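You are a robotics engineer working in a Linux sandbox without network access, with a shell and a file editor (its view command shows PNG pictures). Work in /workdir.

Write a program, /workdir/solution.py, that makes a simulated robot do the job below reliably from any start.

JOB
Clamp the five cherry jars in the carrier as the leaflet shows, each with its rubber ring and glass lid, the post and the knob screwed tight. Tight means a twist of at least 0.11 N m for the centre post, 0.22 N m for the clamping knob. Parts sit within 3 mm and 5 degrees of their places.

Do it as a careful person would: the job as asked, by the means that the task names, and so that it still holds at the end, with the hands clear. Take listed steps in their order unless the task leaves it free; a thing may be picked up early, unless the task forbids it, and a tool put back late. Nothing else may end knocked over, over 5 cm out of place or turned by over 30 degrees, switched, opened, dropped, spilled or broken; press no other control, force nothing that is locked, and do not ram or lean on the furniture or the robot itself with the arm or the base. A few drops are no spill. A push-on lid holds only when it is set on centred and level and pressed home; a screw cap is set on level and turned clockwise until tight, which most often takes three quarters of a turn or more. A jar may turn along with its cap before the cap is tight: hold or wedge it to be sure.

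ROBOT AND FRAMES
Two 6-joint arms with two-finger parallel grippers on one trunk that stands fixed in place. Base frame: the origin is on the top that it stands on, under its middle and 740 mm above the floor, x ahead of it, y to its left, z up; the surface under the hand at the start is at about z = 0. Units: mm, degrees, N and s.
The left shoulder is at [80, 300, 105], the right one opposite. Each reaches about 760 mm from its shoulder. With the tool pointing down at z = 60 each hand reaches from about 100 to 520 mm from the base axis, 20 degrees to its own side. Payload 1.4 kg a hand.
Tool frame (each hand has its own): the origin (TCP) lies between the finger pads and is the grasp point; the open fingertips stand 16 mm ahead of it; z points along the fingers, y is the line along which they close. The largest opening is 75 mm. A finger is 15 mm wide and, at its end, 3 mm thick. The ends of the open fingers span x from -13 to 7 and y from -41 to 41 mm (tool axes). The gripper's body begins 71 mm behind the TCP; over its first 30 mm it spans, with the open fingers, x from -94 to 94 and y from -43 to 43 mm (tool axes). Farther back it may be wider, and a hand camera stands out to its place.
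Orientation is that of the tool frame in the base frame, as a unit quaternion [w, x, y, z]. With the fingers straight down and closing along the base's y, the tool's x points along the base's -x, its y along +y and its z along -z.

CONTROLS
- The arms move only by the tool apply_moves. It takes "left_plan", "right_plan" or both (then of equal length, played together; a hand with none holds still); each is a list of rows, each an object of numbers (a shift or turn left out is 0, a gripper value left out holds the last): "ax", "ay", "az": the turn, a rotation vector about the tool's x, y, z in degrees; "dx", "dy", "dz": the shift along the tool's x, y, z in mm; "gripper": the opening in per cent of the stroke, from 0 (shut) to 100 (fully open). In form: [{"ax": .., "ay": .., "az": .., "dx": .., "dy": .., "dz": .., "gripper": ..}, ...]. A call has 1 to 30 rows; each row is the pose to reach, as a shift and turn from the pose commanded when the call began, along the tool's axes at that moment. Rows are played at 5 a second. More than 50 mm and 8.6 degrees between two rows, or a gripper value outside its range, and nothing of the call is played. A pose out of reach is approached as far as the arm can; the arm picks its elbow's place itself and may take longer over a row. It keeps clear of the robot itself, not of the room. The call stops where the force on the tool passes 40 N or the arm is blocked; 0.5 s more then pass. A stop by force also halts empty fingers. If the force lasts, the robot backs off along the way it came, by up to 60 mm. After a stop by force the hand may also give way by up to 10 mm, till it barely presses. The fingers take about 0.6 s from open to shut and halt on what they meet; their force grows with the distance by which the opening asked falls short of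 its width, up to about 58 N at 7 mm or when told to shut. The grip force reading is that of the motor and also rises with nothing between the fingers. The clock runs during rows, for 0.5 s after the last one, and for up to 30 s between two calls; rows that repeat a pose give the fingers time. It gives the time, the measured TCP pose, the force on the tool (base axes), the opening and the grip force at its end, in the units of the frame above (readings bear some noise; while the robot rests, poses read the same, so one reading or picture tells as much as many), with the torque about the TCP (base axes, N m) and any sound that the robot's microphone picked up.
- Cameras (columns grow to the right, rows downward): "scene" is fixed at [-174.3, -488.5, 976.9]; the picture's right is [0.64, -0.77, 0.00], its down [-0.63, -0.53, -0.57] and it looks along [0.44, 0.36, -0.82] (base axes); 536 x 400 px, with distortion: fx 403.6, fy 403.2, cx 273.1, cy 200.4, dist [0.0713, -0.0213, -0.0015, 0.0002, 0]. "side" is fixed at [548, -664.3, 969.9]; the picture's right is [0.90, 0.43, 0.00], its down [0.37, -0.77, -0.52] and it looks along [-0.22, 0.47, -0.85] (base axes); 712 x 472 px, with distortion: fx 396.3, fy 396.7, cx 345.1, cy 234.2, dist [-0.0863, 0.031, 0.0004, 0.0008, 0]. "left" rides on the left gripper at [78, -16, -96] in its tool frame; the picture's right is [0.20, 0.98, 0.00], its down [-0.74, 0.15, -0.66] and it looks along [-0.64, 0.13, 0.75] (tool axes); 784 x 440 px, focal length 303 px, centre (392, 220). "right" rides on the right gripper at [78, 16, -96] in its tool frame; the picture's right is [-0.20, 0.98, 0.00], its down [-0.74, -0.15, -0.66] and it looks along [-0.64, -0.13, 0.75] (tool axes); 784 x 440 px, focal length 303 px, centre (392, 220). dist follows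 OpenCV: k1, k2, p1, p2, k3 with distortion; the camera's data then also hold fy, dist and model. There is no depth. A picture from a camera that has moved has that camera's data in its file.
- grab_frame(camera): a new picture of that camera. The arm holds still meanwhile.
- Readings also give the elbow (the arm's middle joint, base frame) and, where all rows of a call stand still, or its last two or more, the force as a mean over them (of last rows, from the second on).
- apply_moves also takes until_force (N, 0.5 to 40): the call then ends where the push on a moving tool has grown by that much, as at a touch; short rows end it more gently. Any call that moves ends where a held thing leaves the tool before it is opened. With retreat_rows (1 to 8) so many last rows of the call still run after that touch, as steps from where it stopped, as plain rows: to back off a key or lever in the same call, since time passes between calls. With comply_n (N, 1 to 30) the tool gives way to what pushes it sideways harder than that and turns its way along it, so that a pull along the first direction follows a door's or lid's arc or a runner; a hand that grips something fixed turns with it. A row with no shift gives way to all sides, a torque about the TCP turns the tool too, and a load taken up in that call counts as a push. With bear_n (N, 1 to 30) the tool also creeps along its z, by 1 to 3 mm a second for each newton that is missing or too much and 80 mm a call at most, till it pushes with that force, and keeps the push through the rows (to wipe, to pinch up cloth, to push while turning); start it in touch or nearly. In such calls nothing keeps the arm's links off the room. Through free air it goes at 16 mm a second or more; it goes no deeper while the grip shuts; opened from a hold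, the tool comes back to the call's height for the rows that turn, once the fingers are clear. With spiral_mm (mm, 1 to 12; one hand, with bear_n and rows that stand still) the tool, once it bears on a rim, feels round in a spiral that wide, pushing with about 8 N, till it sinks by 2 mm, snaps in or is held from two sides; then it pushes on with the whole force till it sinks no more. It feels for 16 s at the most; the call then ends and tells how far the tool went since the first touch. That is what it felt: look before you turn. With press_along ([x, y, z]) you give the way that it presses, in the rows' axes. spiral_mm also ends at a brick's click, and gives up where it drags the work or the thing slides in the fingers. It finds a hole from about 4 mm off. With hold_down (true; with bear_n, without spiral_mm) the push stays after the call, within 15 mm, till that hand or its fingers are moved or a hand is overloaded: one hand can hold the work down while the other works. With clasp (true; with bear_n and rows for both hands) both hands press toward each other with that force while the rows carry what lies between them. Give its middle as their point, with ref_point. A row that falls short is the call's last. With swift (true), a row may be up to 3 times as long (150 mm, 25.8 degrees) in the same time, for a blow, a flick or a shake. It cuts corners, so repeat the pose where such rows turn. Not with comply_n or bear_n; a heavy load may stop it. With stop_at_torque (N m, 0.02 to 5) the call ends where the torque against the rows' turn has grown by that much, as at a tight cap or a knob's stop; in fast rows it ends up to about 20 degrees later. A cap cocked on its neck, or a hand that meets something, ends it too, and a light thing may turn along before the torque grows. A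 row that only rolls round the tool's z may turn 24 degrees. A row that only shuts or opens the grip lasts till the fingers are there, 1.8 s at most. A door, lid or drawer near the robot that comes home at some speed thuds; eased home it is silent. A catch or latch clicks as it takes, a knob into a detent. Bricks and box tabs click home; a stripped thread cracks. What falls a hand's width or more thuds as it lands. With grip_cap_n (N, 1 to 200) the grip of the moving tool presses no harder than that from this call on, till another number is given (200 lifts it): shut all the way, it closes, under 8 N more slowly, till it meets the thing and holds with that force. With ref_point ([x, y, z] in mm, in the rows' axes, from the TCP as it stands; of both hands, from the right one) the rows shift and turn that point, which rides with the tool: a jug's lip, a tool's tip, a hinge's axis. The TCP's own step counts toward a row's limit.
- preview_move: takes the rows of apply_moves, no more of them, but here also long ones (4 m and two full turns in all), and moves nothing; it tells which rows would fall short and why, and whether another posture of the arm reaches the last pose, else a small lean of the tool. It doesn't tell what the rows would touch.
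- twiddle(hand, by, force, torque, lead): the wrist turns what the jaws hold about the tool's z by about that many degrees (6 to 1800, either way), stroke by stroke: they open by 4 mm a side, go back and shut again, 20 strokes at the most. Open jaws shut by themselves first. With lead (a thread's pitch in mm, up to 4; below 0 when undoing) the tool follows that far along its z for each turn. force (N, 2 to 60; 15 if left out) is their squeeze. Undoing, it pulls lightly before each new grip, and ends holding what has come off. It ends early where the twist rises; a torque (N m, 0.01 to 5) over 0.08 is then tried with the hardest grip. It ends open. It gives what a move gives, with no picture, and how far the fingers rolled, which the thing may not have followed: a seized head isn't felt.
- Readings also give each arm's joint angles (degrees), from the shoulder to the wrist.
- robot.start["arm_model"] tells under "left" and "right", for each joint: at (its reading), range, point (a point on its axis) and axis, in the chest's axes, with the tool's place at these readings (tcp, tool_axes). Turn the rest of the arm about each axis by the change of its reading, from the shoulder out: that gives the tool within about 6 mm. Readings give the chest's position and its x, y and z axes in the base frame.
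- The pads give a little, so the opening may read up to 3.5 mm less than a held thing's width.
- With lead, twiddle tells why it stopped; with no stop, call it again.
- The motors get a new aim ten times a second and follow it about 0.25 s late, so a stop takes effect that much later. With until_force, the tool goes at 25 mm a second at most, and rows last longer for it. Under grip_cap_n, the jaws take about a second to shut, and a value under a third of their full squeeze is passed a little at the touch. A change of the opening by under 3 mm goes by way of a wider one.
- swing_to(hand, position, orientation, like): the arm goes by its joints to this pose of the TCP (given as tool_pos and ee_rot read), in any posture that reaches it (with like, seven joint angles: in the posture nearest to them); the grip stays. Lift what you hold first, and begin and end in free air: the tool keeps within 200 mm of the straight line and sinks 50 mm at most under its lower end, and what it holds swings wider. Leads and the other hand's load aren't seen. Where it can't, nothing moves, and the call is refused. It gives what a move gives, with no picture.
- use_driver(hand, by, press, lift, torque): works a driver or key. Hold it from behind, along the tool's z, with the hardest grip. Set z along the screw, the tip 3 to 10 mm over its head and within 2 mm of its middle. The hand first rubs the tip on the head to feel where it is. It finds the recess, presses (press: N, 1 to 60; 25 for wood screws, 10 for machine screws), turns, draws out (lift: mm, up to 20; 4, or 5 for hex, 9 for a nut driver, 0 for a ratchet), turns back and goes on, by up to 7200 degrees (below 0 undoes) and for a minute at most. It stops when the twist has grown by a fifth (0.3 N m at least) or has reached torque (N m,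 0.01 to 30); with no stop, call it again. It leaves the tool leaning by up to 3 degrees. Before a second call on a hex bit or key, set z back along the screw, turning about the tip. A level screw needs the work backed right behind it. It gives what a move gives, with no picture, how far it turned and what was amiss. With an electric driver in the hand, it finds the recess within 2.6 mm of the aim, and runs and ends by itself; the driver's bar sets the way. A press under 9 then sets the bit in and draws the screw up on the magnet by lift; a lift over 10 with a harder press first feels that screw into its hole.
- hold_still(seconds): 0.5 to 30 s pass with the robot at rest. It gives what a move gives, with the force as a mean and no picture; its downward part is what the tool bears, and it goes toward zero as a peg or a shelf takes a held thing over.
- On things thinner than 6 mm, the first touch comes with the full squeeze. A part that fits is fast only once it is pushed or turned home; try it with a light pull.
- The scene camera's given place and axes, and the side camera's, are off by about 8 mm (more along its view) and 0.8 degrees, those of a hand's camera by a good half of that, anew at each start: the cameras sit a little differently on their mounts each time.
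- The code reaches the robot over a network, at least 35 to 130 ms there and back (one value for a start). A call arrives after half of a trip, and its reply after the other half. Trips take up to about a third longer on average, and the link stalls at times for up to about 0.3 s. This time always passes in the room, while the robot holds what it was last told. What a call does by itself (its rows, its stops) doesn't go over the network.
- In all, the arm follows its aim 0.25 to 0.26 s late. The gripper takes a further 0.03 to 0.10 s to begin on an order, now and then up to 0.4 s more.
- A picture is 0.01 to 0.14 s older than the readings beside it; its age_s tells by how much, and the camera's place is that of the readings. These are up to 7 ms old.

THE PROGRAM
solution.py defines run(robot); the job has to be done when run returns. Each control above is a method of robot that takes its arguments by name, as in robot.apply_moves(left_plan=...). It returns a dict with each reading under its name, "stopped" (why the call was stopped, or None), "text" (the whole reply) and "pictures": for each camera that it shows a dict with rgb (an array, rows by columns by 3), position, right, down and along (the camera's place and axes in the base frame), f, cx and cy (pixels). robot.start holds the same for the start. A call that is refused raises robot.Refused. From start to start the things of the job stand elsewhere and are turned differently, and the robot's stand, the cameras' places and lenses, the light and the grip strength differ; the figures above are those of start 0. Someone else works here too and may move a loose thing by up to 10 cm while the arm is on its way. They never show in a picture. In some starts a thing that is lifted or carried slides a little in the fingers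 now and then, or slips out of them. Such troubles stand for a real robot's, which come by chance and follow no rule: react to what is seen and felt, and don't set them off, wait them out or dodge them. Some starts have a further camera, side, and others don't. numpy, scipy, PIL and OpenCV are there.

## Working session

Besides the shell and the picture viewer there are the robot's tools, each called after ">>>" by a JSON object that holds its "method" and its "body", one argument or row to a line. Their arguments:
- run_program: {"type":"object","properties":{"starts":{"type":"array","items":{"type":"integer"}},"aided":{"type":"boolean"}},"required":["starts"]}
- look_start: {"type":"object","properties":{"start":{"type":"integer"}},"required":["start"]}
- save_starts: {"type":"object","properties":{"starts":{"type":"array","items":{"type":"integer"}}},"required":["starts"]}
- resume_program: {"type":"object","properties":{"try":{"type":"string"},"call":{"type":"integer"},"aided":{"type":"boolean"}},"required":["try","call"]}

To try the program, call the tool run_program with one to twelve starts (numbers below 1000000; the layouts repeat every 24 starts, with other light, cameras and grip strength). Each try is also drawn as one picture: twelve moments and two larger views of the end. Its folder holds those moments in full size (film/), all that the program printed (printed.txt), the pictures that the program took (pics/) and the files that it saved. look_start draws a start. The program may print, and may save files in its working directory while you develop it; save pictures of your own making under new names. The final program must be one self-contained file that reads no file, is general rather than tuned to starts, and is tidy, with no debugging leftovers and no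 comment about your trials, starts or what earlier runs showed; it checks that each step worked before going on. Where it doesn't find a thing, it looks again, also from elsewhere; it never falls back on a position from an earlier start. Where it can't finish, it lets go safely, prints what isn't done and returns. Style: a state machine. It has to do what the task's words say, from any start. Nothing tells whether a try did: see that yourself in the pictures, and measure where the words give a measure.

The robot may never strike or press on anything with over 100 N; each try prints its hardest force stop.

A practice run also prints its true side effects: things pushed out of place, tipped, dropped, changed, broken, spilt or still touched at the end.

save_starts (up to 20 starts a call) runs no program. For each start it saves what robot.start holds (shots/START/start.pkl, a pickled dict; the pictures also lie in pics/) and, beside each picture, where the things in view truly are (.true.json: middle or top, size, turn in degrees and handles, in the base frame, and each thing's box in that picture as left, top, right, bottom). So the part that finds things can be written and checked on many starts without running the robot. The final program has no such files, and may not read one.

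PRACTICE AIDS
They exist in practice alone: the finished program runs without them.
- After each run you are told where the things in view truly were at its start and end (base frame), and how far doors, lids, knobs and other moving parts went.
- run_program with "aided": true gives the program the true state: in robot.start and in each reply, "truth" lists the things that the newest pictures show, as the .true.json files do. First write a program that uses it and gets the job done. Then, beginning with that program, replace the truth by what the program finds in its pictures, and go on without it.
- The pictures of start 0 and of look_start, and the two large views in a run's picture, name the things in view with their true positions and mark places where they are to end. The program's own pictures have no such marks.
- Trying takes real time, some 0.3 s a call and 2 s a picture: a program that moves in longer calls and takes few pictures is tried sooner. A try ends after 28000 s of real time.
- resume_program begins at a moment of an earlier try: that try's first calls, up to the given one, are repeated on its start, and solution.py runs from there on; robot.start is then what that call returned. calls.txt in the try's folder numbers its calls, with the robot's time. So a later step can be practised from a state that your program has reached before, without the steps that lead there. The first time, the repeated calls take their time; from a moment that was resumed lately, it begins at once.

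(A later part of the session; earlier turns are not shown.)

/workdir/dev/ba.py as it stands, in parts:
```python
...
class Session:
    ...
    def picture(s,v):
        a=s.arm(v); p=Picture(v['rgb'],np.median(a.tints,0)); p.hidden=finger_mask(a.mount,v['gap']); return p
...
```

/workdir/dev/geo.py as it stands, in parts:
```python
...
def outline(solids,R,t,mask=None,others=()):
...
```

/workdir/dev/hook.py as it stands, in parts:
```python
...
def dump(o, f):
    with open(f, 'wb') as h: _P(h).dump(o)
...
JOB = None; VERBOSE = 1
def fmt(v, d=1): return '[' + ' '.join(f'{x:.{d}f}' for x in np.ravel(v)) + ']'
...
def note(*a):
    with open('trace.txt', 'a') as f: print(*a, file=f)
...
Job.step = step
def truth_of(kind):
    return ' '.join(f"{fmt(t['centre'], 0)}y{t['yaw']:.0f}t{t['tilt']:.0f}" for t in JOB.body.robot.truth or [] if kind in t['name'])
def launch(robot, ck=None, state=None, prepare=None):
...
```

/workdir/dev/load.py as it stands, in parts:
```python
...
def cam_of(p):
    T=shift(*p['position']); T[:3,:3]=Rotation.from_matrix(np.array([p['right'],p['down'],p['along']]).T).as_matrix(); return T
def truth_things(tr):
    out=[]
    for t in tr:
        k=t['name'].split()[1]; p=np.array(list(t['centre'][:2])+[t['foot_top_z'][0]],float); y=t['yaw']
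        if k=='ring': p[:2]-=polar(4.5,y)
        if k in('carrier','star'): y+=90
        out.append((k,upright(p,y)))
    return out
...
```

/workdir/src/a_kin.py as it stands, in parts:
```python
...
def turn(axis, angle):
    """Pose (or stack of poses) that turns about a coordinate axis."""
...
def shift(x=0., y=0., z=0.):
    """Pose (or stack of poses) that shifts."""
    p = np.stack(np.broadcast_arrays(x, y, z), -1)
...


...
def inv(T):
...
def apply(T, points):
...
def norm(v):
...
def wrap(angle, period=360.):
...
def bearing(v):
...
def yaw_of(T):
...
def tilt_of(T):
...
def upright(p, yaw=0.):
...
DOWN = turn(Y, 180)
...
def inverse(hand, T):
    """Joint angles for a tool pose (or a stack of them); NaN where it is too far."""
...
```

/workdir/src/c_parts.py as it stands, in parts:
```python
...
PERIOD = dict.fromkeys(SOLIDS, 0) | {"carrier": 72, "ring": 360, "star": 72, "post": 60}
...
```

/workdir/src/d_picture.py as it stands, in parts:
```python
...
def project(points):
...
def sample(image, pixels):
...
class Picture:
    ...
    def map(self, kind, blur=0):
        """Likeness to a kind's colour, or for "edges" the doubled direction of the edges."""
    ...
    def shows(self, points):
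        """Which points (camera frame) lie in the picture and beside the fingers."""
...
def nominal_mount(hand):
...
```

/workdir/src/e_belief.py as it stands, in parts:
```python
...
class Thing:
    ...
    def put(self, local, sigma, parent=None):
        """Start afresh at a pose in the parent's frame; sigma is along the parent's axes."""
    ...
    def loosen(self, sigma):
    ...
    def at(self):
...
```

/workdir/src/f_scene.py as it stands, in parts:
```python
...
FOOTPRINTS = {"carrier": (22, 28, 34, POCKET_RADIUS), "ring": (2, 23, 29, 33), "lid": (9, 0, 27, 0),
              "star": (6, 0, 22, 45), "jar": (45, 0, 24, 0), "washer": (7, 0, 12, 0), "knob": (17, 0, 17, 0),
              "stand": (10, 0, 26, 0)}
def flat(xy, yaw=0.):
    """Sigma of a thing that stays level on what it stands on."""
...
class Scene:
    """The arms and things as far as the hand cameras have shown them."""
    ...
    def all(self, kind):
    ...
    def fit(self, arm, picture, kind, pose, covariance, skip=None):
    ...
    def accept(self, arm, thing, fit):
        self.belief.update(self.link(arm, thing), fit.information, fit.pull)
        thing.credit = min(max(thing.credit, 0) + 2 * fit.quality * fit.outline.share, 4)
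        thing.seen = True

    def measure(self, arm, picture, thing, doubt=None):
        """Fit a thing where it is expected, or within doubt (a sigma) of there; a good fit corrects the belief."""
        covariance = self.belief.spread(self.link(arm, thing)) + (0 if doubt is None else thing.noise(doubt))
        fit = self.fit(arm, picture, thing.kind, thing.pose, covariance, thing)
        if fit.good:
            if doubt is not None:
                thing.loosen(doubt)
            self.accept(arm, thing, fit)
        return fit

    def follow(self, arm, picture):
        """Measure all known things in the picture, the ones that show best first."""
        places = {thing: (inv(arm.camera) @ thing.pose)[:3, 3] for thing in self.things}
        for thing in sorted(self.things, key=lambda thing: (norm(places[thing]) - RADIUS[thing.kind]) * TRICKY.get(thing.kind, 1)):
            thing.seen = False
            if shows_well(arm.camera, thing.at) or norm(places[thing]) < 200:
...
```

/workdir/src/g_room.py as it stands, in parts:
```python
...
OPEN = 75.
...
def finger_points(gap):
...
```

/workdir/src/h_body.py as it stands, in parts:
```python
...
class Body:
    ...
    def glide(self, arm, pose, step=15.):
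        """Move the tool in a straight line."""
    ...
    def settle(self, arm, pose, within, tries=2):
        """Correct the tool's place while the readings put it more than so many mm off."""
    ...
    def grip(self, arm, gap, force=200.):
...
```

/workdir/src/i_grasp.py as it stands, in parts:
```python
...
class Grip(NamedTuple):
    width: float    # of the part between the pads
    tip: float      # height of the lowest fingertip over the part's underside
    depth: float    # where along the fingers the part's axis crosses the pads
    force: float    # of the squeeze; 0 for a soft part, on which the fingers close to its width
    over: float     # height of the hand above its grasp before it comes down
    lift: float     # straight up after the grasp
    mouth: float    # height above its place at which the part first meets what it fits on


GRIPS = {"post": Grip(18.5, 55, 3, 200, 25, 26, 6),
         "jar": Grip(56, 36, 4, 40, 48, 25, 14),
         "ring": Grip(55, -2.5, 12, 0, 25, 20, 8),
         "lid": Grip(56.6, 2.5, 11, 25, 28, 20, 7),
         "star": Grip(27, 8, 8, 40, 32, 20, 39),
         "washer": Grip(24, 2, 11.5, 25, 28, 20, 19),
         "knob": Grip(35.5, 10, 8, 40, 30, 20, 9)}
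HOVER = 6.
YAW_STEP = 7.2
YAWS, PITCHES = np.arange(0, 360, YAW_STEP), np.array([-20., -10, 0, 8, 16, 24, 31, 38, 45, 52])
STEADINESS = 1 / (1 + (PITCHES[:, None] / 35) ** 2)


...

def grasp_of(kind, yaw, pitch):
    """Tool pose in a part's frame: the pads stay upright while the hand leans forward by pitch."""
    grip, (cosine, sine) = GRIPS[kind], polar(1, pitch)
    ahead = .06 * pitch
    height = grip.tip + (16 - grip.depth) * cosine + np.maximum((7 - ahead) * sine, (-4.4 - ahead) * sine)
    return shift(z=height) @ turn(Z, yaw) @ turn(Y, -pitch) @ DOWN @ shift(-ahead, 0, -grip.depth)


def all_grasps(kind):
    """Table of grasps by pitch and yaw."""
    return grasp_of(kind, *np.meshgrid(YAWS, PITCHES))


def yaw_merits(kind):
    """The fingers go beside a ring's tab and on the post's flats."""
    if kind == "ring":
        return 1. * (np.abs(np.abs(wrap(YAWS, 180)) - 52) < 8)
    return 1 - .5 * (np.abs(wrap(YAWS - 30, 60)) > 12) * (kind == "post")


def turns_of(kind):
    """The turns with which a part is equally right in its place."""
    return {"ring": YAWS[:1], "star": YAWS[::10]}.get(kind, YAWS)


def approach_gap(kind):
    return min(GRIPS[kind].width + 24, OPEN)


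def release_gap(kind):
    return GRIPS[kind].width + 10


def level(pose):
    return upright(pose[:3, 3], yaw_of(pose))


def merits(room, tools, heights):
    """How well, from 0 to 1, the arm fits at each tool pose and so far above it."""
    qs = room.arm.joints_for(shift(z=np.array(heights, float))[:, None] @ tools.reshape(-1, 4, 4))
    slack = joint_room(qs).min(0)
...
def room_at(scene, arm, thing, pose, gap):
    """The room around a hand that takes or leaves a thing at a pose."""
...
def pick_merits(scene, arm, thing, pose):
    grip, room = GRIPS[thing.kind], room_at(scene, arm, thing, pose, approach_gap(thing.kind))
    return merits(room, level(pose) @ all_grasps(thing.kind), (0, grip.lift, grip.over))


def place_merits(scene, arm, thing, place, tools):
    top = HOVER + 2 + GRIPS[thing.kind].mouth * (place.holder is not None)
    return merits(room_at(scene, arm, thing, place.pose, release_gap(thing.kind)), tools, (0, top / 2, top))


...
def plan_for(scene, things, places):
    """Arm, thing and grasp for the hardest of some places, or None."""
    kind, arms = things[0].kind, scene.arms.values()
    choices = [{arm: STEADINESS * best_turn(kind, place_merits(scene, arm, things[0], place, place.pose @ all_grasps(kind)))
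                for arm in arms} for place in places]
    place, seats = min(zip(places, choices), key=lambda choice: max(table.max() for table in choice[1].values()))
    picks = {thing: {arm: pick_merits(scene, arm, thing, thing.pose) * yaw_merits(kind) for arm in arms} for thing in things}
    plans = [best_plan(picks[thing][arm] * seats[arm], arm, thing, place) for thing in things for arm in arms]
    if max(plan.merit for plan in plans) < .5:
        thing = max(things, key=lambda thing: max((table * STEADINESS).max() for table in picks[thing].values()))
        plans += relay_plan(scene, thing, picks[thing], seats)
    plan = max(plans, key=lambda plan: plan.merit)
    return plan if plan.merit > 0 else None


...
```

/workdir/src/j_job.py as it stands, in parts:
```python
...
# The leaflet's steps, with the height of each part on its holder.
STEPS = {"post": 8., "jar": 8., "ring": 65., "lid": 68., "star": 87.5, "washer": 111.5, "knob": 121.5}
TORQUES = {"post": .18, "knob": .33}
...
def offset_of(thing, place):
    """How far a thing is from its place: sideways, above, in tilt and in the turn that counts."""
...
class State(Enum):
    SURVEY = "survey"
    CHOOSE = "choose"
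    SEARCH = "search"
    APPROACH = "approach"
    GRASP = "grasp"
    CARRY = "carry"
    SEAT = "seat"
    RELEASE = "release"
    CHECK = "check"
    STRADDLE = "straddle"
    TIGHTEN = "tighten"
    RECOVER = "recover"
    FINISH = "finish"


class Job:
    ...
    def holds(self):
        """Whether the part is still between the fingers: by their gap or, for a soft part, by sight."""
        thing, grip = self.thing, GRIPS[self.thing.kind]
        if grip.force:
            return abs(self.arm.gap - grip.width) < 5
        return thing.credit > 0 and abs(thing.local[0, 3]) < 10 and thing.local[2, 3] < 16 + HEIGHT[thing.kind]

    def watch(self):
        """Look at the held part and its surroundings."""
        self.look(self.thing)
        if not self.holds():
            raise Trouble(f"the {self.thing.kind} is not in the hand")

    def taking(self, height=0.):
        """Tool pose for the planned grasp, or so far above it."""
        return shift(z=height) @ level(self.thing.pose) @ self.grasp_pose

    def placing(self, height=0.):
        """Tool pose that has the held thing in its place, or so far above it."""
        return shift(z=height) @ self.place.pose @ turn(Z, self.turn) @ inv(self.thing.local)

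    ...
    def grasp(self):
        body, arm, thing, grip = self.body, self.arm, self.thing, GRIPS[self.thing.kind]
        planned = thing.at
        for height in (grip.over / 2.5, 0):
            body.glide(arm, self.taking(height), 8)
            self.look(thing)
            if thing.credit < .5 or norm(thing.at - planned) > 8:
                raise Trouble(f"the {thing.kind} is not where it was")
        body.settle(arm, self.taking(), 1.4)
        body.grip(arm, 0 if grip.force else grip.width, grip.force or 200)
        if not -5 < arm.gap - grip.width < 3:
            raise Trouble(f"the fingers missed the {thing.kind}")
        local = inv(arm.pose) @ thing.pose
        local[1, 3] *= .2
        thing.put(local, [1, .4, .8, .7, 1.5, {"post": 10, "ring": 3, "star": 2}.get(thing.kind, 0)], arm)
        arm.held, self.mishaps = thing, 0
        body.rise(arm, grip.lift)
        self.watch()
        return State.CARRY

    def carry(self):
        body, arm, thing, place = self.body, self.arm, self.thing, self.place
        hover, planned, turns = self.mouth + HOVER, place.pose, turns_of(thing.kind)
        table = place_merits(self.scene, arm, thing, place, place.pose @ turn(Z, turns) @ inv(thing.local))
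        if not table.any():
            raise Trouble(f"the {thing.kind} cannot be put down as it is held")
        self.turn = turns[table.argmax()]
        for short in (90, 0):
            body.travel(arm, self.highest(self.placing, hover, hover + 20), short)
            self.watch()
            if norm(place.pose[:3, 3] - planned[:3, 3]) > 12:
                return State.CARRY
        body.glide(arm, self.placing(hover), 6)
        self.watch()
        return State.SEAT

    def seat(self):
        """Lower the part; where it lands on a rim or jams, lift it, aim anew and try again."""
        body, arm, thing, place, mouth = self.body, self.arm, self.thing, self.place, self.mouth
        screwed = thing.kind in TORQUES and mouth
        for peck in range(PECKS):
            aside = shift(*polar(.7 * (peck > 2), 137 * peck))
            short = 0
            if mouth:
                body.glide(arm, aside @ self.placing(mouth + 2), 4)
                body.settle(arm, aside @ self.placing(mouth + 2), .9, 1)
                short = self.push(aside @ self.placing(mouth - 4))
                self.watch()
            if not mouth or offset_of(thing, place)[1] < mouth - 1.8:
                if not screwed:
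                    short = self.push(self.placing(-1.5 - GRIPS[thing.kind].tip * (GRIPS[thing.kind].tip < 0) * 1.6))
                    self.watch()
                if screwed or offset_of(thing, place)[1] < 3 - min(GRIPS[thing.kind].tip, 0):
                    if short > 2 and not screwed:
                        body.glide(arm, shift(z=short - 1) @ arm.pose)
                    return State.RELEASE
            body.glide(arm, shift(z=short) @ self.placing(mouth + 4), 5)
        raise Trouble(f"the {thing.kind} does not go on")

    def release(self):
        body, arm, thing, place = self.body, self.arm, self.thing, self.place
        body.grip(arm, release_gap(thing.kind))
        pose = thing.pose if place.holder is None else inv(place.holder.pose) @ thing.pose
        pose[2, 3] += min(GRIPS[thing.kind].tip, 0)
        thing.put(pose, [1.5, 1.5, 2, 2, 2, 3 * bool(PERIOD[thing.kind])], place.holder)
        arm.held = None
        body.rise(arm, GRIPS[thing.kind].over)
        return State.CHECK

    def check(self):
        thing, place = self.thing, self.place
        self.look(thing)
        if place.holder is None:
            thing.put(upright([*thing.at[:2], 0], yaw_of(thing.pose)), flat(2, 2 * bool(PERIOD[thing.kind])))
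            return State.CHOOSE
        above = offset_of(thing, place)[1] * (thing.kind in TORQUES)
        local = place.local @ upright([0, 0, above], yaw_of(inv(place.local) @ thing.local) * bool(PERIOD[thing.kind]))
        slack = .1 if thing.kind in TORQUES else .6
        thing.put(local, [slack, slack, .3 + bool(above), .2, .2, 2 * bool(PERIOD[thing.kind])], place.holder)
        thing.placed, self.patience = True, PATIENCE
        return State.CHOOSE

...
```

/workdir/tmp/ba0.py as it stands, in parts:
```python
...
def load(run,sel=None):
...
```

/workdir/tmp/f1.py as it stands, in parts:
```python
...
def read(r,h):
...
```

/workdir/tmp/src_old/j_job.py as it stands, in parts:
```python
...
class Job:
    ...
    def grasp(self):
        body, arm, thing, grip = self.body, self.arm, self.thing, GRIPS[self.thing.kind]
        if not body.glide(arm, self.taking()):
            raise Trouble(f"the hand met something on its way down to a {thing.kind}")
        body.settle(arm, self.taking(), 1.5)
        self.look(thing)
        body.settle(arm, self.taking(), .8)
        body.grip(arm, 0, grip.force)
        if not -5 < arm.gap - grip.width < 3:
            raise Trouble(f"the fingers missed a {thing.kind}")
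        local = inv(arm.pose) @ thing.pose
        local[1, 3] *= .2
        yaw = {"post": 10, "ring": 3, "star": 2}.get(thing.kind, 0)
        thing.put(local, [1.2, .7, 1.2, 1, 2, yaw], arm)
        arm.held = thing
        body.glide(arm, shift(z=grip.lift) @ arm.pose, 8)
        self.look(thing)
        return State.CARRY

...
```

```bash
cd /workdir; python - <<'E'
p='/workdir/src/f_scene.py'; s=open(p).read()
s=s.replace('''        thing.seen = True

    def measure(''','''        thing.seen = True
        if thing.kind == "ring" and thing.parent is None:
            self.find_tab(arm, fit.outline.picture, thing)

    def find_tab(self, arm, picture, ring):
        """Turn a ring if the picture shows its tab elsewhere."""
        angles = np.arange(0, 360, 4.)
        spots = np.array([[31.5, 0, 2], [34.5, 0, 2], [33, -2.5, 2], [33, 2.5, 2]])
        points = apply(inv(arm.camera) @ ring.pose @ turn(Z, angles), spots)
        shown = picture.shows(points.reshape(-1, 3)).reshape(len(angles), -1)
        likeness = (sample(picture.map("ring"), project(points)) * shown).mean(1)
        likeness = (np.roll(likeness, 1) + 2 * likeness + np.roll(likeness, -1)) / 4
        if likeness.max() > max(.55, 2.5 * likeness[0]):
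            ring.local = ring.local @ turn(Z, angles[likeness.argmax()])
            ring.loosen(flat(1, 4))

    def measure(''')
open(p,'w').write(s)

p='/workdir/src/i_grasp.py'; s=open(p).read()
s=s.replace('''    force: float    # of the squeeze; 0 for a soft part, on which the fingers close to its width
''','''    force: float
''')
s=s.replace('"ring": Grip(55, -2.5, 12, 0, 25, 20, 8)','"ring": Grip(5.5, .2, 14.5, 10, 25, 20, 7)')
s=s.replace('''STEADINESS = 1 / (1 + (PITCHES[:, None] / 35) ** 2)
''','''# A ring is held by its wall, and hooked over a jar's neck at a slant.
WALL, SLANT, NECK = 25.75, 8., 9.
''')
s=s.replace('''def grasp_of(kind, yaw, pitch):
    """Tool pose in a part's frame: the pads stay upright while the hand leans forward by pitch."""''','''def grasp_of(kind, yaw, pitch, aside=0.):
    """Tool pose in a part's frame: the pads stay upright while the hand leans forward by pitch."""''')
s=s.replace("return shift(z=height) @ turn(Z, yaw) @ turn(Y, -pitch) @ DOWN @ shift(-ahead, 0, -grip.depth)","return turn(Z, yaw) @ shift(0, aside, height) @ turn(Y, -pitch) @ DOWN @ shift(-ahead, 0, -grip.depth)")
a=s.index('def all_grasps'); b=s.index('def turns_of')
s=s[:a]+'''def all_grasps(kind):
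    """Table of grasps, with a column for each yaw."""
    return np.vstack([grasp_of(kind, *np.meshgrid(YAWS, PITCHES), aside) for aside in ((WALL, -WALL) if kind == "ring" else (0,))])


def fingertip(grasps):
    return apply(grasps, np.array([[0, 0, 15.]]))[..., 0, :]


def steadiness(kind):
    """Upright grasps are the surest."""
    return 1 / (1 + (tilt_of(all_grasps(kind) @ DOWN) / 35) ** 2)


def yaw_merits(kind):
    """The fingers go beside a ring's tab and on the post's flats."""
    if kind == "ring":
        away = np.abs(bearing(fingertip(all_grasps(kind))))
        return (away > 36) * (1 - .1 * (away < 140))
    return 1 - .5 * (np.abs(wrap(YAWS - 30, 60)) > 12) * (kind == "post")


def landing(kind, place, grasps):
    """Tool poses that leave a part at a place; a ring's far side hangs low while the fingers are just over the neck."""
    if kind != "ring" or place.holder is None:
        return place.pose @ grasps
    towards = turn(Z, bearing(fingertip(grasps)))
    slanted = towards @ shift(WALL) @ turn(Y, -SLANT) @ shift(-WALL) @ inv(towards) @ grasps
    return place.pose @ shift(z=NECK - apply(slanted, finger_points(GRIPS[kind].width))[..., 2].min(-1)) @ slanted


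'''+s[b:]
s=s.replace("return min(GRIPS[kind].width + 24, OPEN)",'return min(GRIPS[kind].width + (14 if kind == "ring" else 24), OPEN)')
s=s.replace('''def place_merits(scene, arm, thing, place, tools):
    top = HOVER + 2 + GRIPS[thing.kind].mouth * (place.holder is not None)
    return merits(room_at(scene, arm, thing, place.pose, release_gap(thing.kind)), tools, (0, top / 2, top))''','''def place_merits(scene, arm, thing, place, grasps):
    top = HOVER + 2 + GRIPS[thing.kind].mouth * (place.holder is not None)
    room = room_at(scene, arm, thing, place.pose, release_gap(thing.kind))
    return merits(room, landing(thing.kind, place, grasps), (0, top / 2, top))''')
s=s.replace("place_merits(scene, arm, things[0], place, place.pose @ all_grasps(kind))","place_merits(scene, arm, things[0], place, all_grasps(kind))")
s=s.replace("STEADINESS","steadiness(kind)")
s=s.replace('''    return merits(room, level(pose) @ all_grasps(thing.kind), (0, grip.lift, grip.over))''','''    tools = resting(thing.kind, pose) @ all_grasps(thing.kind)
    return merits(room, tools, (0, grip.lift, grip.over)) * (fingertip(tools)[..., 2] >= np.percentile(fingertip(tools)[..., 2], 70) if thing.kind == "ring" and tilt_of(pose) > ASKEW else 1)''')
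s=s.replace('''def level(pose):
    return upright(pose[:3, 3], yaw_of(pose))
''','''def resting(kind, pose):
    """The pose in which a thing is grasped: upright, unless it is clearly askew."""
    return pose if tilt_of(pose) > ASKEW else upright(pose[:3, 3], yaw_of(pose))
''').replace("HOVER = 6.","HOVER, ASKEW = 6., 4.5")
s=s.replace("resting(thing.kind, pose)","resting(pose)").replace("def resting(kind, pose)","def resting(pose)")
open(p,'w').write(s)

p='/workdir/src/j_job.py'; s=open(p).read()
s=s.replace('"ring": 65., "lid": 68.','"ring": 66.5, "lid": 69.5')
s=s.replace("level(self.thing.pose)","resting(self.thing.pose)")
s=s.replace("self.place.pose @ turn(Z, self.turn) @ inv(self.thing.local)","landing(self.thing.kind, self.place, turn(Z, self.turn) @ inv(self.thing.local))")
s=s.replace("place, place.pose @ turn(Z, turns) @ inv(thing.local))","place, turn(Z, turns) @ inv(thing.local))")
a=s.index('        """Whether the part is still between'); b=s.index('    def watch')
s=s[:a]+'''        """Whether the gap between the fingers is that of the part."""
        width = GRIPS[self.thing.kind].width
        return max(width - 5, 2) < self.arm.gap < width + 3

'''+s[b:]
s=s.replace('''        body.grip(arm, 0 if grip.force else grip.width, grip.force or 200)
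        if not -5 < arm.gap - grip.width < 3:''','''        body.grip(arm, 0, grip.force)
        if not self.holds():''')
s=s.replace('''        local[1, 3] *= .2
        thing.put(local, [1, .4, .8, .7, 1.5, {"post": 10, "ring": 3, "star": 2}.get(thing.kind, 0)], arm)''','''        local[1, 3] += .8 * (inv(self.grasp_pose)[1, 3] - local[1, 3])
        thing.put(local, [2.5, .8, .8, 2, 1.5, 6] if thing.kind == "ring" else [1, .4, .8, .7, 1.5, 5 * bool(PERIOD[thing.kind])], arm)''')
s=s.replace("body.settle(arm, self.taking(), 1.4)",'body.settle(arm, self.taking(), 1.3)')
s=s.replace('''        self.watch()
        return State.SEAT
''','''        self.watch()
        return State.HOOK if thing.kind == "ring" and self.mouth else State.SEAT

    def hook(self):
        """Lower a ring with its far side round the neck, and draw it back against the glass."""
        body, arm = self.body, self.arm
        outward = (fingertip(self.placing()) - self.place.pose[:3, 3]) / WALL * [1, 1, 0]
        body.glide(arm, shift(*-1.2 * outward) @ self.placing(4), 4)
        self.watch()
        body.glide(arm, shift(*-1.2 * outward) @ self.placing(.3), 3)
        body.glide(arm, shift(*1.3 * outward) @ self.placing(), 2)
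        return State.RELEASE
''').replace('''    SEAT = "seat"
''','''    SEAT = "seat"
    HOOK = "hook"
''')
s=s.replace("self.placing(-1.5 - GRIPS[thing.kind].tip * (GRIPS[thing.kind].tip < 0) * 1.6)","self.placing(-1.5)").replace("< 3 - min(GRIPS[thing.kind].tip, 0)","< 3")
s=s.replace('''        pose[2, 3] += min(GRIPS[thing.kind].tip, 0)
        thing.put(pose, [1.5, 1.5, 2, 2, 2, 3 * bool(PERIOD[thing.kind])], place.holder)''','''        if thing.kind == "ring":
            pose = place.local
        thing.put(pose, [1.5, 1.5, 2, 3, 3, 3 * bool(PERIOD[thing.kind])], place.holder)''')
s=s.replace('''        above = offset_of''','''        note('OFFSET', thing.seen, fmt(offset_of(thing, place)), truth_of(thing.kind if thing.kind != 'jar' else 'cherry'))
        above = offset_of''')
open(p,'w').write(s)
p='/workdir/dev/hook.py'; s=open(p).read()
s=s.replace("def truth_of(kind):\n    return ' '.join(f\"{fmt(t['centre'], 0)}y{t['yaw']:.0f}t{t['tilt']:.0f}\" for t in JOB.body.robot.truth or [] if kind in t['name'])",
"def truth_of(kind):\n    return ' '.join(f\"{fmt(t['centre'], 0)}y{t['yaw']:.0f}t{t['tilt']:.0f}\" for t in JOB.body.robot.truth or [] if kind in t['name'] and norm(np.array(t['centre'][:2]) - JOB.thing.at[:2]) < 30)")
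open(p,'w').write(s)
E
cat > tmp/m1.py <<'E'
exec(open('dev/load.py').read())
ORDER=[1,2,3,4,5,6,7,8,10,11,12,13,14,15,16,17,0,9]
def survey(run):
    V,tr=pickle.load(open(run+'/survey.pkl','rb')); sc=Scene()
    for a in sc.arms.values(): a.gap=74.9
    sc.survey([(sc.arms[V[i]['hand']],inverse(V[i]['hand'],cam_of(V[i]['pic'])@inv(nominal_mount(V[i]['hand']))),V[i]['pic']['rgb']) for i in ORDER]); return sc,V,truth_things(tr)
if __name__=='__main__':
  for run in sorted(glob.glob('runs/009_*'))[int(sys.argv[1])::2]:
    t0=time.time(); sc,V,OB=survey(run); print(run[-2:],round(time.time()-t0),end='s'); dump(sc,f'tmp/scene{run[-2:]}.pkl')
    for k in FOOTPRINTS:
        L=sorted(sc.all(k),key=lambda t:-t.credit); tr=[T for kk,T in OB if kk==k]
        print('',k[:4],' '.join((f"{min(norm((t.at-T[:3,3])[:2]) for T in tr):.0f}" if tr else "+")+(f"[{t.credit:.1f}]" if t.credit<2 else '') for t in L),end=';')
    print([round(yaw_of(t.pose)%360) for t in sc.all('ring')])
E
cat tmp/p1.py; (timeout 400 python tmp/m1.py 0 > tmp/o0.txt 2>&1 & timeout 400 python tmp/m1.py 1 > tmp/o1.txt 2>&1; wait); cat tmp/o0.txt tmp/o1.txt
```

```text
exec(open('tmp/m1.py').read().split("if __name__")[0])
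for run in sorted(glob.glob('runs/009_*'))[int(sys.argv[1])::2]:
    sc,V,OB=survey(run); sc.add('post',shift(z=7),[.7,.7,.5,1,1,17],sc.one('stand')).credit=1; dump(sc,'tmp/scene%s.pkl'%run[-2:])
24 16s carr 2; ring 2 1 2 0 1; lid 4 3 4 5 4; star +; jar 2 1 1 0[2.0] 2[1.9]; wash +; knob +; stan +;[176, 176, 176, 176, 176]
28 16s carr 5; ring 5 5 6 6 7; lid 6 5 4 3 5; star +; jar 9 4 6 8[1.7] 5[1.7]; wash +; knob +; stan +;[180, 180, 180, 180, 180]
30 17s carr 0; ring 1 1 1 2 2; lid 1 1 1 1 0; star +; jar 2 3 1 1[1.9] 2[1.8]; wash +; knob +; stan +;[180, 180, 180, 180, 180]
37 19s carr 1; ring 1 1 1 1 1; lid 0 1 0 1[2.0] 2[1.6]; star +; jar 1 1 1 1 1; wash +; knob +; stan +;[181, 181, 181, 181, 181]
40 17s carr 3; ring 3 3 3 1 2; lid 4 4 3 4 5; star +; jar 2 2 2 2[1.9] 2[1.5]; wash +; knob +; stan +;[180, 180, 180, 181, 181]
44 17s carr 3; ring 3 3 3 3 3; lid 2 2 2 2 3; star +; jar 3 4 4 3 3; wash +; knob +; stan +;[177, 177, 177, 177, 177]
27 17s carr 0; ring 1 2 2 2 3; lid 1 2 3 2 5; star +; jar 1 1 3 4 2; wash +; knob +; stan +;[176, 176, 176, 131, 176]
29 16s carr 3; ring 3 3 3 3 3; lid 3 4 4 4 4; star +; jar 2 3 6 3[1.5] 2[1.1]; wash +; knob +; stan +;[187, 187, 187, 187, 187]
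33 16s carr 3; ring 3 3 2 3 4; lid 5 6 9 9 7; star +; jar 3 5 2 1 2; wash +; knob +; stan +;[185, 185, 185, 185, 186]
38 19s carr 4; ring 5 4 4 4 4; lid 5 5 3 7 6[2.0]; star +; jar 1 3 5 1 3; wash +; knob +; stan +[1.3];[185, 185, 185, 185, 184]
42 18s carr 2; ring 1 2 1 2 2; lid 0 1 2 3 3; star +; jar 3 1 0 1 2; wash +; knob +; stan +;[178, 178, 179, 179, 179]
46 16s carr 1; ring 0 0 0 1 1; lid 2 0 2 3 2; star 5; jar 1 1[1.7] 2[1.6] 99[1.4] 8[-0.2]; wash +; knob +; stan +;[190, 190, 190, 191, 190]
```

```bash
cd /workdir && ls && wc -l src/*.py dev/*.py && cat src/j_job.py
```

```text
dev
pics
runs
shots
solution.py
src
start0
tmp
   167 src/a_kin.py
    94 src/b_solids.py
    42 src/c_parts.py
   273 src/d_picture.py
   166 src/e_belief.py
   304 src/f_scene.py
   175 src/g_room.py
   111 src/h_body.py
   208 src/i_grasp.py
   335 src/j_job.py
   122 dev/ba.py
    39 dev/base0.py
    56 dev/bot0.py
     6 dev/build.py
    34 dev/dims.py
    71 dev/e1.py
    80 dev/geo.py
    99 dev/hook.py
    48 dev/kin.py
    27 dev/load.py
    19 dev/show.py
    36 dev/vis0.py
    20 dev/viz.py
    44 dev/x.py
    29 dev/x1.py
    37 dev/x2.py
  2642 total


# ---------------------------------------------------------------- the job

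# The leaflet's steps, with the height of each part on its holder.
STEPS = {"post": 8., "jar": 8., "ring": 66.5, "lid": 69.5, "star": 87.5, "washer": 111.5, "knob": 121.5}
TORQUES = {"post": .18, "knob": .33}
SURVEY = np.array([(25, -12, 78, 70, 0, 0), (22, 0, 95, 80, -45, 90), (0, 15, 75, 82, -45, 90), (-6, -16, 104, 83, 10, 85),
                   (-30, 8, 85, 82, -45, 90), (-58, -3, 95, 83, -42, 90), (-88, 12, 72, 82, -40, 105),
                   (-45, -18, 104, 83, -10, -85), (-6, 15, 78, 81, 44, -105)], float)
PATIENCE, PECKS, STROKES = 70, 10, 90


def places_for(scene, kind):
    """The places of a kind that are still empty."""
    carrier, raised = scene.one("carrier"), shift(z=STEPS[kind])
    if kind == "jar":
        places = [Place(carrier, raised @ turn(Z, angle) @ shift(POCKET_RADIUS)) for angle in FIVE]
    else:
        places = [Place(holder, raised) for holder in (scene.all("jar") if kind in ("ring", "lid") else [carrier])]
    return [place for place in places
            if not any(thing.placed and norm(thing.at - place.pose[:3, 3]) < 20 for thing in scene.all(kind))]


def offset_of(thing, place):
    """How far a thing is from its place: sideways, above, in tilt and in the turn that counts."""
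    local = inv(place.pose) @ thing.pose
    period = 360 / len(turns_of(thing.kind))
    return np.array([norm(local[:2, 3]), local[2, 3], tilt_of(local), abs(wrap(yaw_of(local), period)) * (period > YAW_STEP)])


class State(Enum):
    SURVEY = "survey"
    CHOOSE = "choose"
    SEARCH = "search"
    APPROACH = "approach"
    GRASP = "grasp"
    CARRY = "carry"
    SEAT = "seat"
    HOOK = "hook"
    RELEASE = "release"
    CHECK = "check"
    STRADDLE = "straddle"
    TIGHTEN = "tighten"
    RECOVER = "recover"
    FINISH = "finish"


class Job:
    """The state machine: each state's method does its step and returns the next state."""

    def __init__(self, robot):
        self.scene = Scene()
        self.body = Body(robot, self.scene)
        self.arm = self.thing = self.grasp_pose = self.place = self.stroke = None
        self.turn, self.patience, self.mishaps, self.tight = 0., PATIENCE, 0, set()

    def run(self, state=State.SURVEY):
        while state:
            self.patience -= 1
            try:
                state = self.step(state)
            except Trouble as trouble:
                print(f"Trouble in the step '{state.value}': {trouble}")
                state = State.RECOVER if self.patience > -30 else None

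    def step(self, state):
        return getattr(self, state.value)()

    # ------------------------------------------------------------ shared moves

    def use(self, arm):
        """Make an arm the working one; the other is parked."""
        if self.arm not in (arm, None):
            self.body.travel(self.arm, PARKED[self.arm.hand])
        self.arm = arm

    def look(self, *wanted):
        """Take a picture with the working arm; wanted things are also sought a little off their places."""
        arm, scene = self.arm, self.scene
        picture = scene.picture_of(arm, self.body.shoot(arm))
        scene.follow(arm, picture)
        for thing in wanted:
            if not thing.seen:
                doubt = [4, .5, 4, 2, 8, 2] if thing is arm.held else np.add(flat(7, 10), [0, 0, 2, 3, 3, 0]) * (not thing.placed)
                if scene.measure(arm, picture, thing, doubt).absent:
                    thing.credit = min(thing.credit, 0)
        scene.refind(arm, picture)

    def holds(self):
        """Whether the gap between the fingers is that of the part."""
        width = GRIPS[self.thing.kind].width
        return max(width - 5, 2) < self.arm.gap < width + 3

    def watch(self):
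        """Look at the held part and its surroundings."""
        self.look(self.thing)
        if not self.holds():
            raise Trouble(f"the {self.thing.kind} is not in the hand")

    def taking(self, height=0.):
        """Tool pose for the planned grasp, or so far above it."""
        return shift(z=height) @ resting(self.thing.pose) @ self.grasp_pose

    def placing(self, height=0.):
        """Tool pose that has the held thing in its place, or so far above it."""
        return shift(z=height) @ landing(self.thing.kind, self.place, turn(Z, self.turn) @ inv(self.thing.local))

    def highest(self, pose_at, low, high):
        """The posture at the greatest height within reach."""
        qs = self.arm.joints_for(pose_at(np.linspace(high, low, 6)))
        return qs[np.argmax(joint_room(qs) > min(3, joint_room(qs).max() - .01))]

    def push(self, pose):
        """Go down to a pose that something may be in the way of; returns how far short the hand stayed."""
        self.body.glide(self.arm, pose, 4)
        return max(self.arm.pose[2, 3] - pose[2, 3], 0)

    @property
    def mouth(self):
        return GRIPS[self.thing.kind].mouth * (self.place.holder is not None)

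    # ------------------------------------------------------------ states

    def survey(self):
        scene, body, shots = self.scene, self.body, []
        for hand, arm in scene.arms.items():
            body.sweep(arm, np.array([arm.q[0], -5, 72, 70, 0, 0]))
            body.sweep(arm, PARKED[hand])
        for hand, arm in scene.arms.items():
            for q in SURVEY:
                body.sweep(arm, MIRRORED[hand] * q)
                shots.append((arm, arm.q, body.shoot(arm)))
            body.sweep(arm, PARKED[hand])
        frontal = shots[::len(SURVEY)]
        scene.survey([shot for i, shot in enumerate(shots) if i % len(SURVEY)] + frontal)
        body.take(body.reply)
        return State.CHOOSE

    def choose(self):
        scene = self.scene
        if self.patience < 0:
            return State.FINISH
        if scene.one("stand") and not scene.one("post"):
            scene.add("post", shift(z=7), [.7, .7, .5, 1, 1, 17], scene.one("stand")).credit = 1
        for kind in STEPS:
            if places_for(scene, kind):
                break
            if kind in TORQUES and kind not in self.tight:
                self.thing = scene.one(kind)
                return State.STRADDLE
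        else:
            return State.FINISH
        things, places = [thing for thing in scene.all(kind) if not thing.placed and thing not in scene.missed(kind)], places_for(scene, kind)
        if not things:
            return State.SEARCH
        plan = plan_for(scene, things, places)
        if plan is None:
            raise Trouble(f"no grasp is within reach for a {kind}")
        self.use(plan.arm)
        self.thing, self.grasp_pose, self.place = plan.thing, plan.grasp, plan.place
        return State.APPROACH

    def search(self):
        return State.FINISH

    def approach(self):
        thing, planned = self.thing, self.thing.pose
        over = GRIPS[thing.kind].over
        for short in (90, 0):
            self.body.travel(self.arm, self.highest(self.taking, over, over + 15), short, approach_gap(thing.kind))
            self.look(thing)
            change = difference(thing.pose, planned)
            if thing.credit < .5 or norm(change[:3]) > 12 or abs(change[5]) > 12:
                return State.CHOOSE
        return State.GRASP

    def grasp(self):
        body, arm, thing, grip = self.body, self.arm, self.thing, GRIPS[self.thing.kind]
        planned = thing.at
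        for height in (grip.over / 2.5, 0):
            body.glide(arm, self.taking(height), 8)
            self.look(thing)
            if thing.credit < .5 or norm(thing.at - planned) > 8:
                raise Trouble(f"the {thing.kind} is not where it was")
        body.settle(arm, self.taking(), 1.3)
        body.grip(arm, 0, grip.force)
        if not self.holds():
            raise Trouble(f"the fingers missed the {thing.kind}")
        local = inv(arm.pose) @ thing.pose
        local[1, 3] += .8 * (inv(self.grasp_pose)[1, 3] - local[1, 3])
        thing.put(local, [2.5, .8, .8, 2, 1.5, 6] if thing.kind == "ring" else [1, .4, .8, .7, 1.5, 5 * bool(PERIOD[thing.kind])], arm)
        arm.held, self.mishaps = thing, 0
        body.rise(arm, grip.lift)
        self.watch()
        return State.CARRY

    def carry(self):
        body, arm, thing, place = self.body, self.arm, self.thing, self.place
        hover, planned, turns = self.mouth + HOVER, place.pose, turns_of(thing.kind)
        table = place_merits(self.scene, arm, thing, place, turn(Z, turns) @ inv(thing.local))
        if not table.any():
            raise Trouble(f"the {thing.kind} cannot be put down as it is held")
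        self.turn = turns[table.argmax()]
        for short in (90, 0):
            body.travel(arm, self.highest(self.placing, hover, hover + 20), short)
            self.watch()
            if norm(place.pose[:3, 3] - planned[:3, 3]) > 12:
                return State.CARRY
        body.glide(arm, self.placing(hover), 6)
        self.watch()
        return State.HOOK if thing.kind == "ring" and self.mouth else State.SEAT

    def hook(self):
        """Lower a ring with its far side round the neck, and draw it back against the glass."""
        body, arm = self.body, self.arm
        outward = (fingertip(self.placing()) - self.place.pose[:3, 3]) / WALL * [1, 1, 0]
        body.glide(arm, shift(*-1.2 * outward) @ self.placing(4), 4)
        self.watch()
        body.glide(arm, shift(*-1.2 * outward) @ self.placing(.3), 3)
        body.glide(arm, shift(*1.3 * outward) @ self.placing(), 2)
        return State.RELEASE

    def seat(self):
        """Lower the part; where it lands on a rim or jams, lift it, aim anew and try again."""
        body, arm, thing, place, mouth = self.body, self.arm, self.thing, self.place, self.mouth
        screwed = thing.kind in TORQUES and mouth
        for peck in range(PECKS):
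            aside = shift(*polar(.7 * (peck > 2), 137 * peck))
            short = 0
            if mouth:
                body.glide(arm, aside @ self.placing(mouth + 2), 4)
                body.settle(arm, aside @ self.placing(mouth + 2), .9, 1)
                short = self.push(aside @ self.placing(mouth - 4))
                self.watch()
            if not mouth or offset_of(thing, place)[1] < mouth - 1.8:
                if not screwed:
                    short = self.push(self.placing(-1.5))
                    self.watch()
                if screwed or offset_of(thing, place)[1] < 3:
                    if short > 2 and not screwed:
                        body.glide(arm, shift(z=short - 1) @ arm.pose)
                    return State.RELEASE
            body.glide(arm, shift(z=short) @ self.placing(mouth + 4), 5)
        raise Trouble(f"the {thing.kind} does not go on")

    def release(self):
        body, arm, thing, place = self.body, self.arm, self.thing, self.place
        body.grip(arm, release_gap(thing.kind))
        pose = thing.pose if place.holder is None else inv(place.holder.pose) @ thing.pose
        if thing.kind == "ring":
            pose = place.local
        thing.put(pose, [1.5, 1.5, 2, 3, 3, 3 * bool(PERIOD[thing.kind])], place.holder)
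        arm.held = None
        body.rise(arm, GRIPS[thing.kind].over)
        return State.CHECK

    def check(self):
        thing, place = self.thing, self.place
        self.look(thing)
        if place.holder is None:
            thing.put(upright([*thing.at[:2], 0], yaw_of(thing.pose)), flat(2, 2 * bool(PERIOD[thing.kind])))
            return State.CHOOSE
        note('OFFSET', thing.seen, fmt(offset_of(thing, place)), truth_of(thing.kind if thing.kind != 'jar' else 'cherry'))
        above = offset_of(thing, place)[1] * (thing.kind in TORQUES)
        local = place.local @ upright([0, 0, above], yaw_of(inv(place.local) @ thing.local) * bool(PERIOD[thing.kind]))
        slack = .1 if thing.kind in TORQUES else .6
        thing.put(local, [slack, slack, .3 + bool(above), .2, .2, 2 * bool(PERIOD[thing.kind])], place.holder)
        thing.placed, self.patience = True, PATIENCE
        return State.CHOOSE

    def turning(self, yaw, height=0.):
        """Tool pose at a yaw about the screwed part, or so far above it."""
        return shift(z=height) @ upright(self.thing.at) @ turn(Z, yaw) @ self.stroke.grasp

    def first_yaw(self):
        """Where the next stroke begins: on the post's flats, as far back as may be."""
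        first = self.stroke.first
        return first - (first - yaw_of(self.thing.pose) - 30) % 60 * (self.thing.kind == "post")

    def straddle(self):
        body, thing = self.body, self.thing
        self.stroke = stroke_for(self.scene, thing)
        if self.stroke.merit <= 0:
            raise Trouble(f"no hand can turn the {thing.kind}")
        self.use(self.stroke.arm)
        over, yaw = GRIPS[thing.kind].over, self.first_yaw()
        body.travel(self.arm, self.highest(lambda height: self.turning(yaw, height), .6 * over, over + 10), 0, approach_gap(thing.kind))
        self.look(thing)
        body.glide(self.arm, self.turning(yaw, 5), 8)
        self.look(thing)
        return State.TIGHTEN

    def swing(self, start, end, press, step):
        """Rows that take the hand round the screwed part."""
        return paced(self.arm.hand, self.arm.joints_for(self.turning(np.linspace(start, end, 25), -press)), step)

    def tighten(self):
        """Stroke by stroke, till the twist has risen twice in a row with the part down on its seat."""
        body, arm, thing, kind = self.body, self.arm, self.thing, self.thing.kind
        stops, yaw = 0, self.first_yaw()
        for _ in range(STROKES):
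            body.glide(arm, self.turning(yaw))
            body.settle(arm, self.turning(yaw), 2, 1)
            body.grip(arm, 0, 25)
            if abs(arm.gap - GRIPS[kind].width) > 4:
                raise Trouble(f"the fingers missed the {kind}")
            before, above = arm.pose, thing.local[2, 3] - STEPS[kind]
            rows = self.swing(yaw, self.stroke.last, 1.5, 12 if stops else 44)
            stopped = body.attempt(arm, rows, stop_at_torque=TORQUES[kind])
            turned = difference(arm.pose, before)[5]
            thing.local = thing.local @ turn(Z, turned)
            thing.loosen([0, 0, .4, 0, 0, 5 * bool(PERIOD[kind])])
            thing.parent.loosen(flat(1, .7))
            body.grip(arm, release_gap(kind))
            self.look(thing)
            stops = stops + 1 if stopped else 0
            if stops > 1:
                self.tight.add(kind)
                self.patience = PATIENCE
                body.rise(arm, GRIPS[kind].over)
                return State.CHOOSE
            reached, yaw = yaw + turned, self.first_yaw()
            body.play(arm, self.swing(reached, yaw, 0, 46))
        raise Trouble(f"the {kind} does not get tight")

    def recover(self):
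        return None

    def finish(self):
        self.use(None)


def run(robot):
    Job(robot).run()
```

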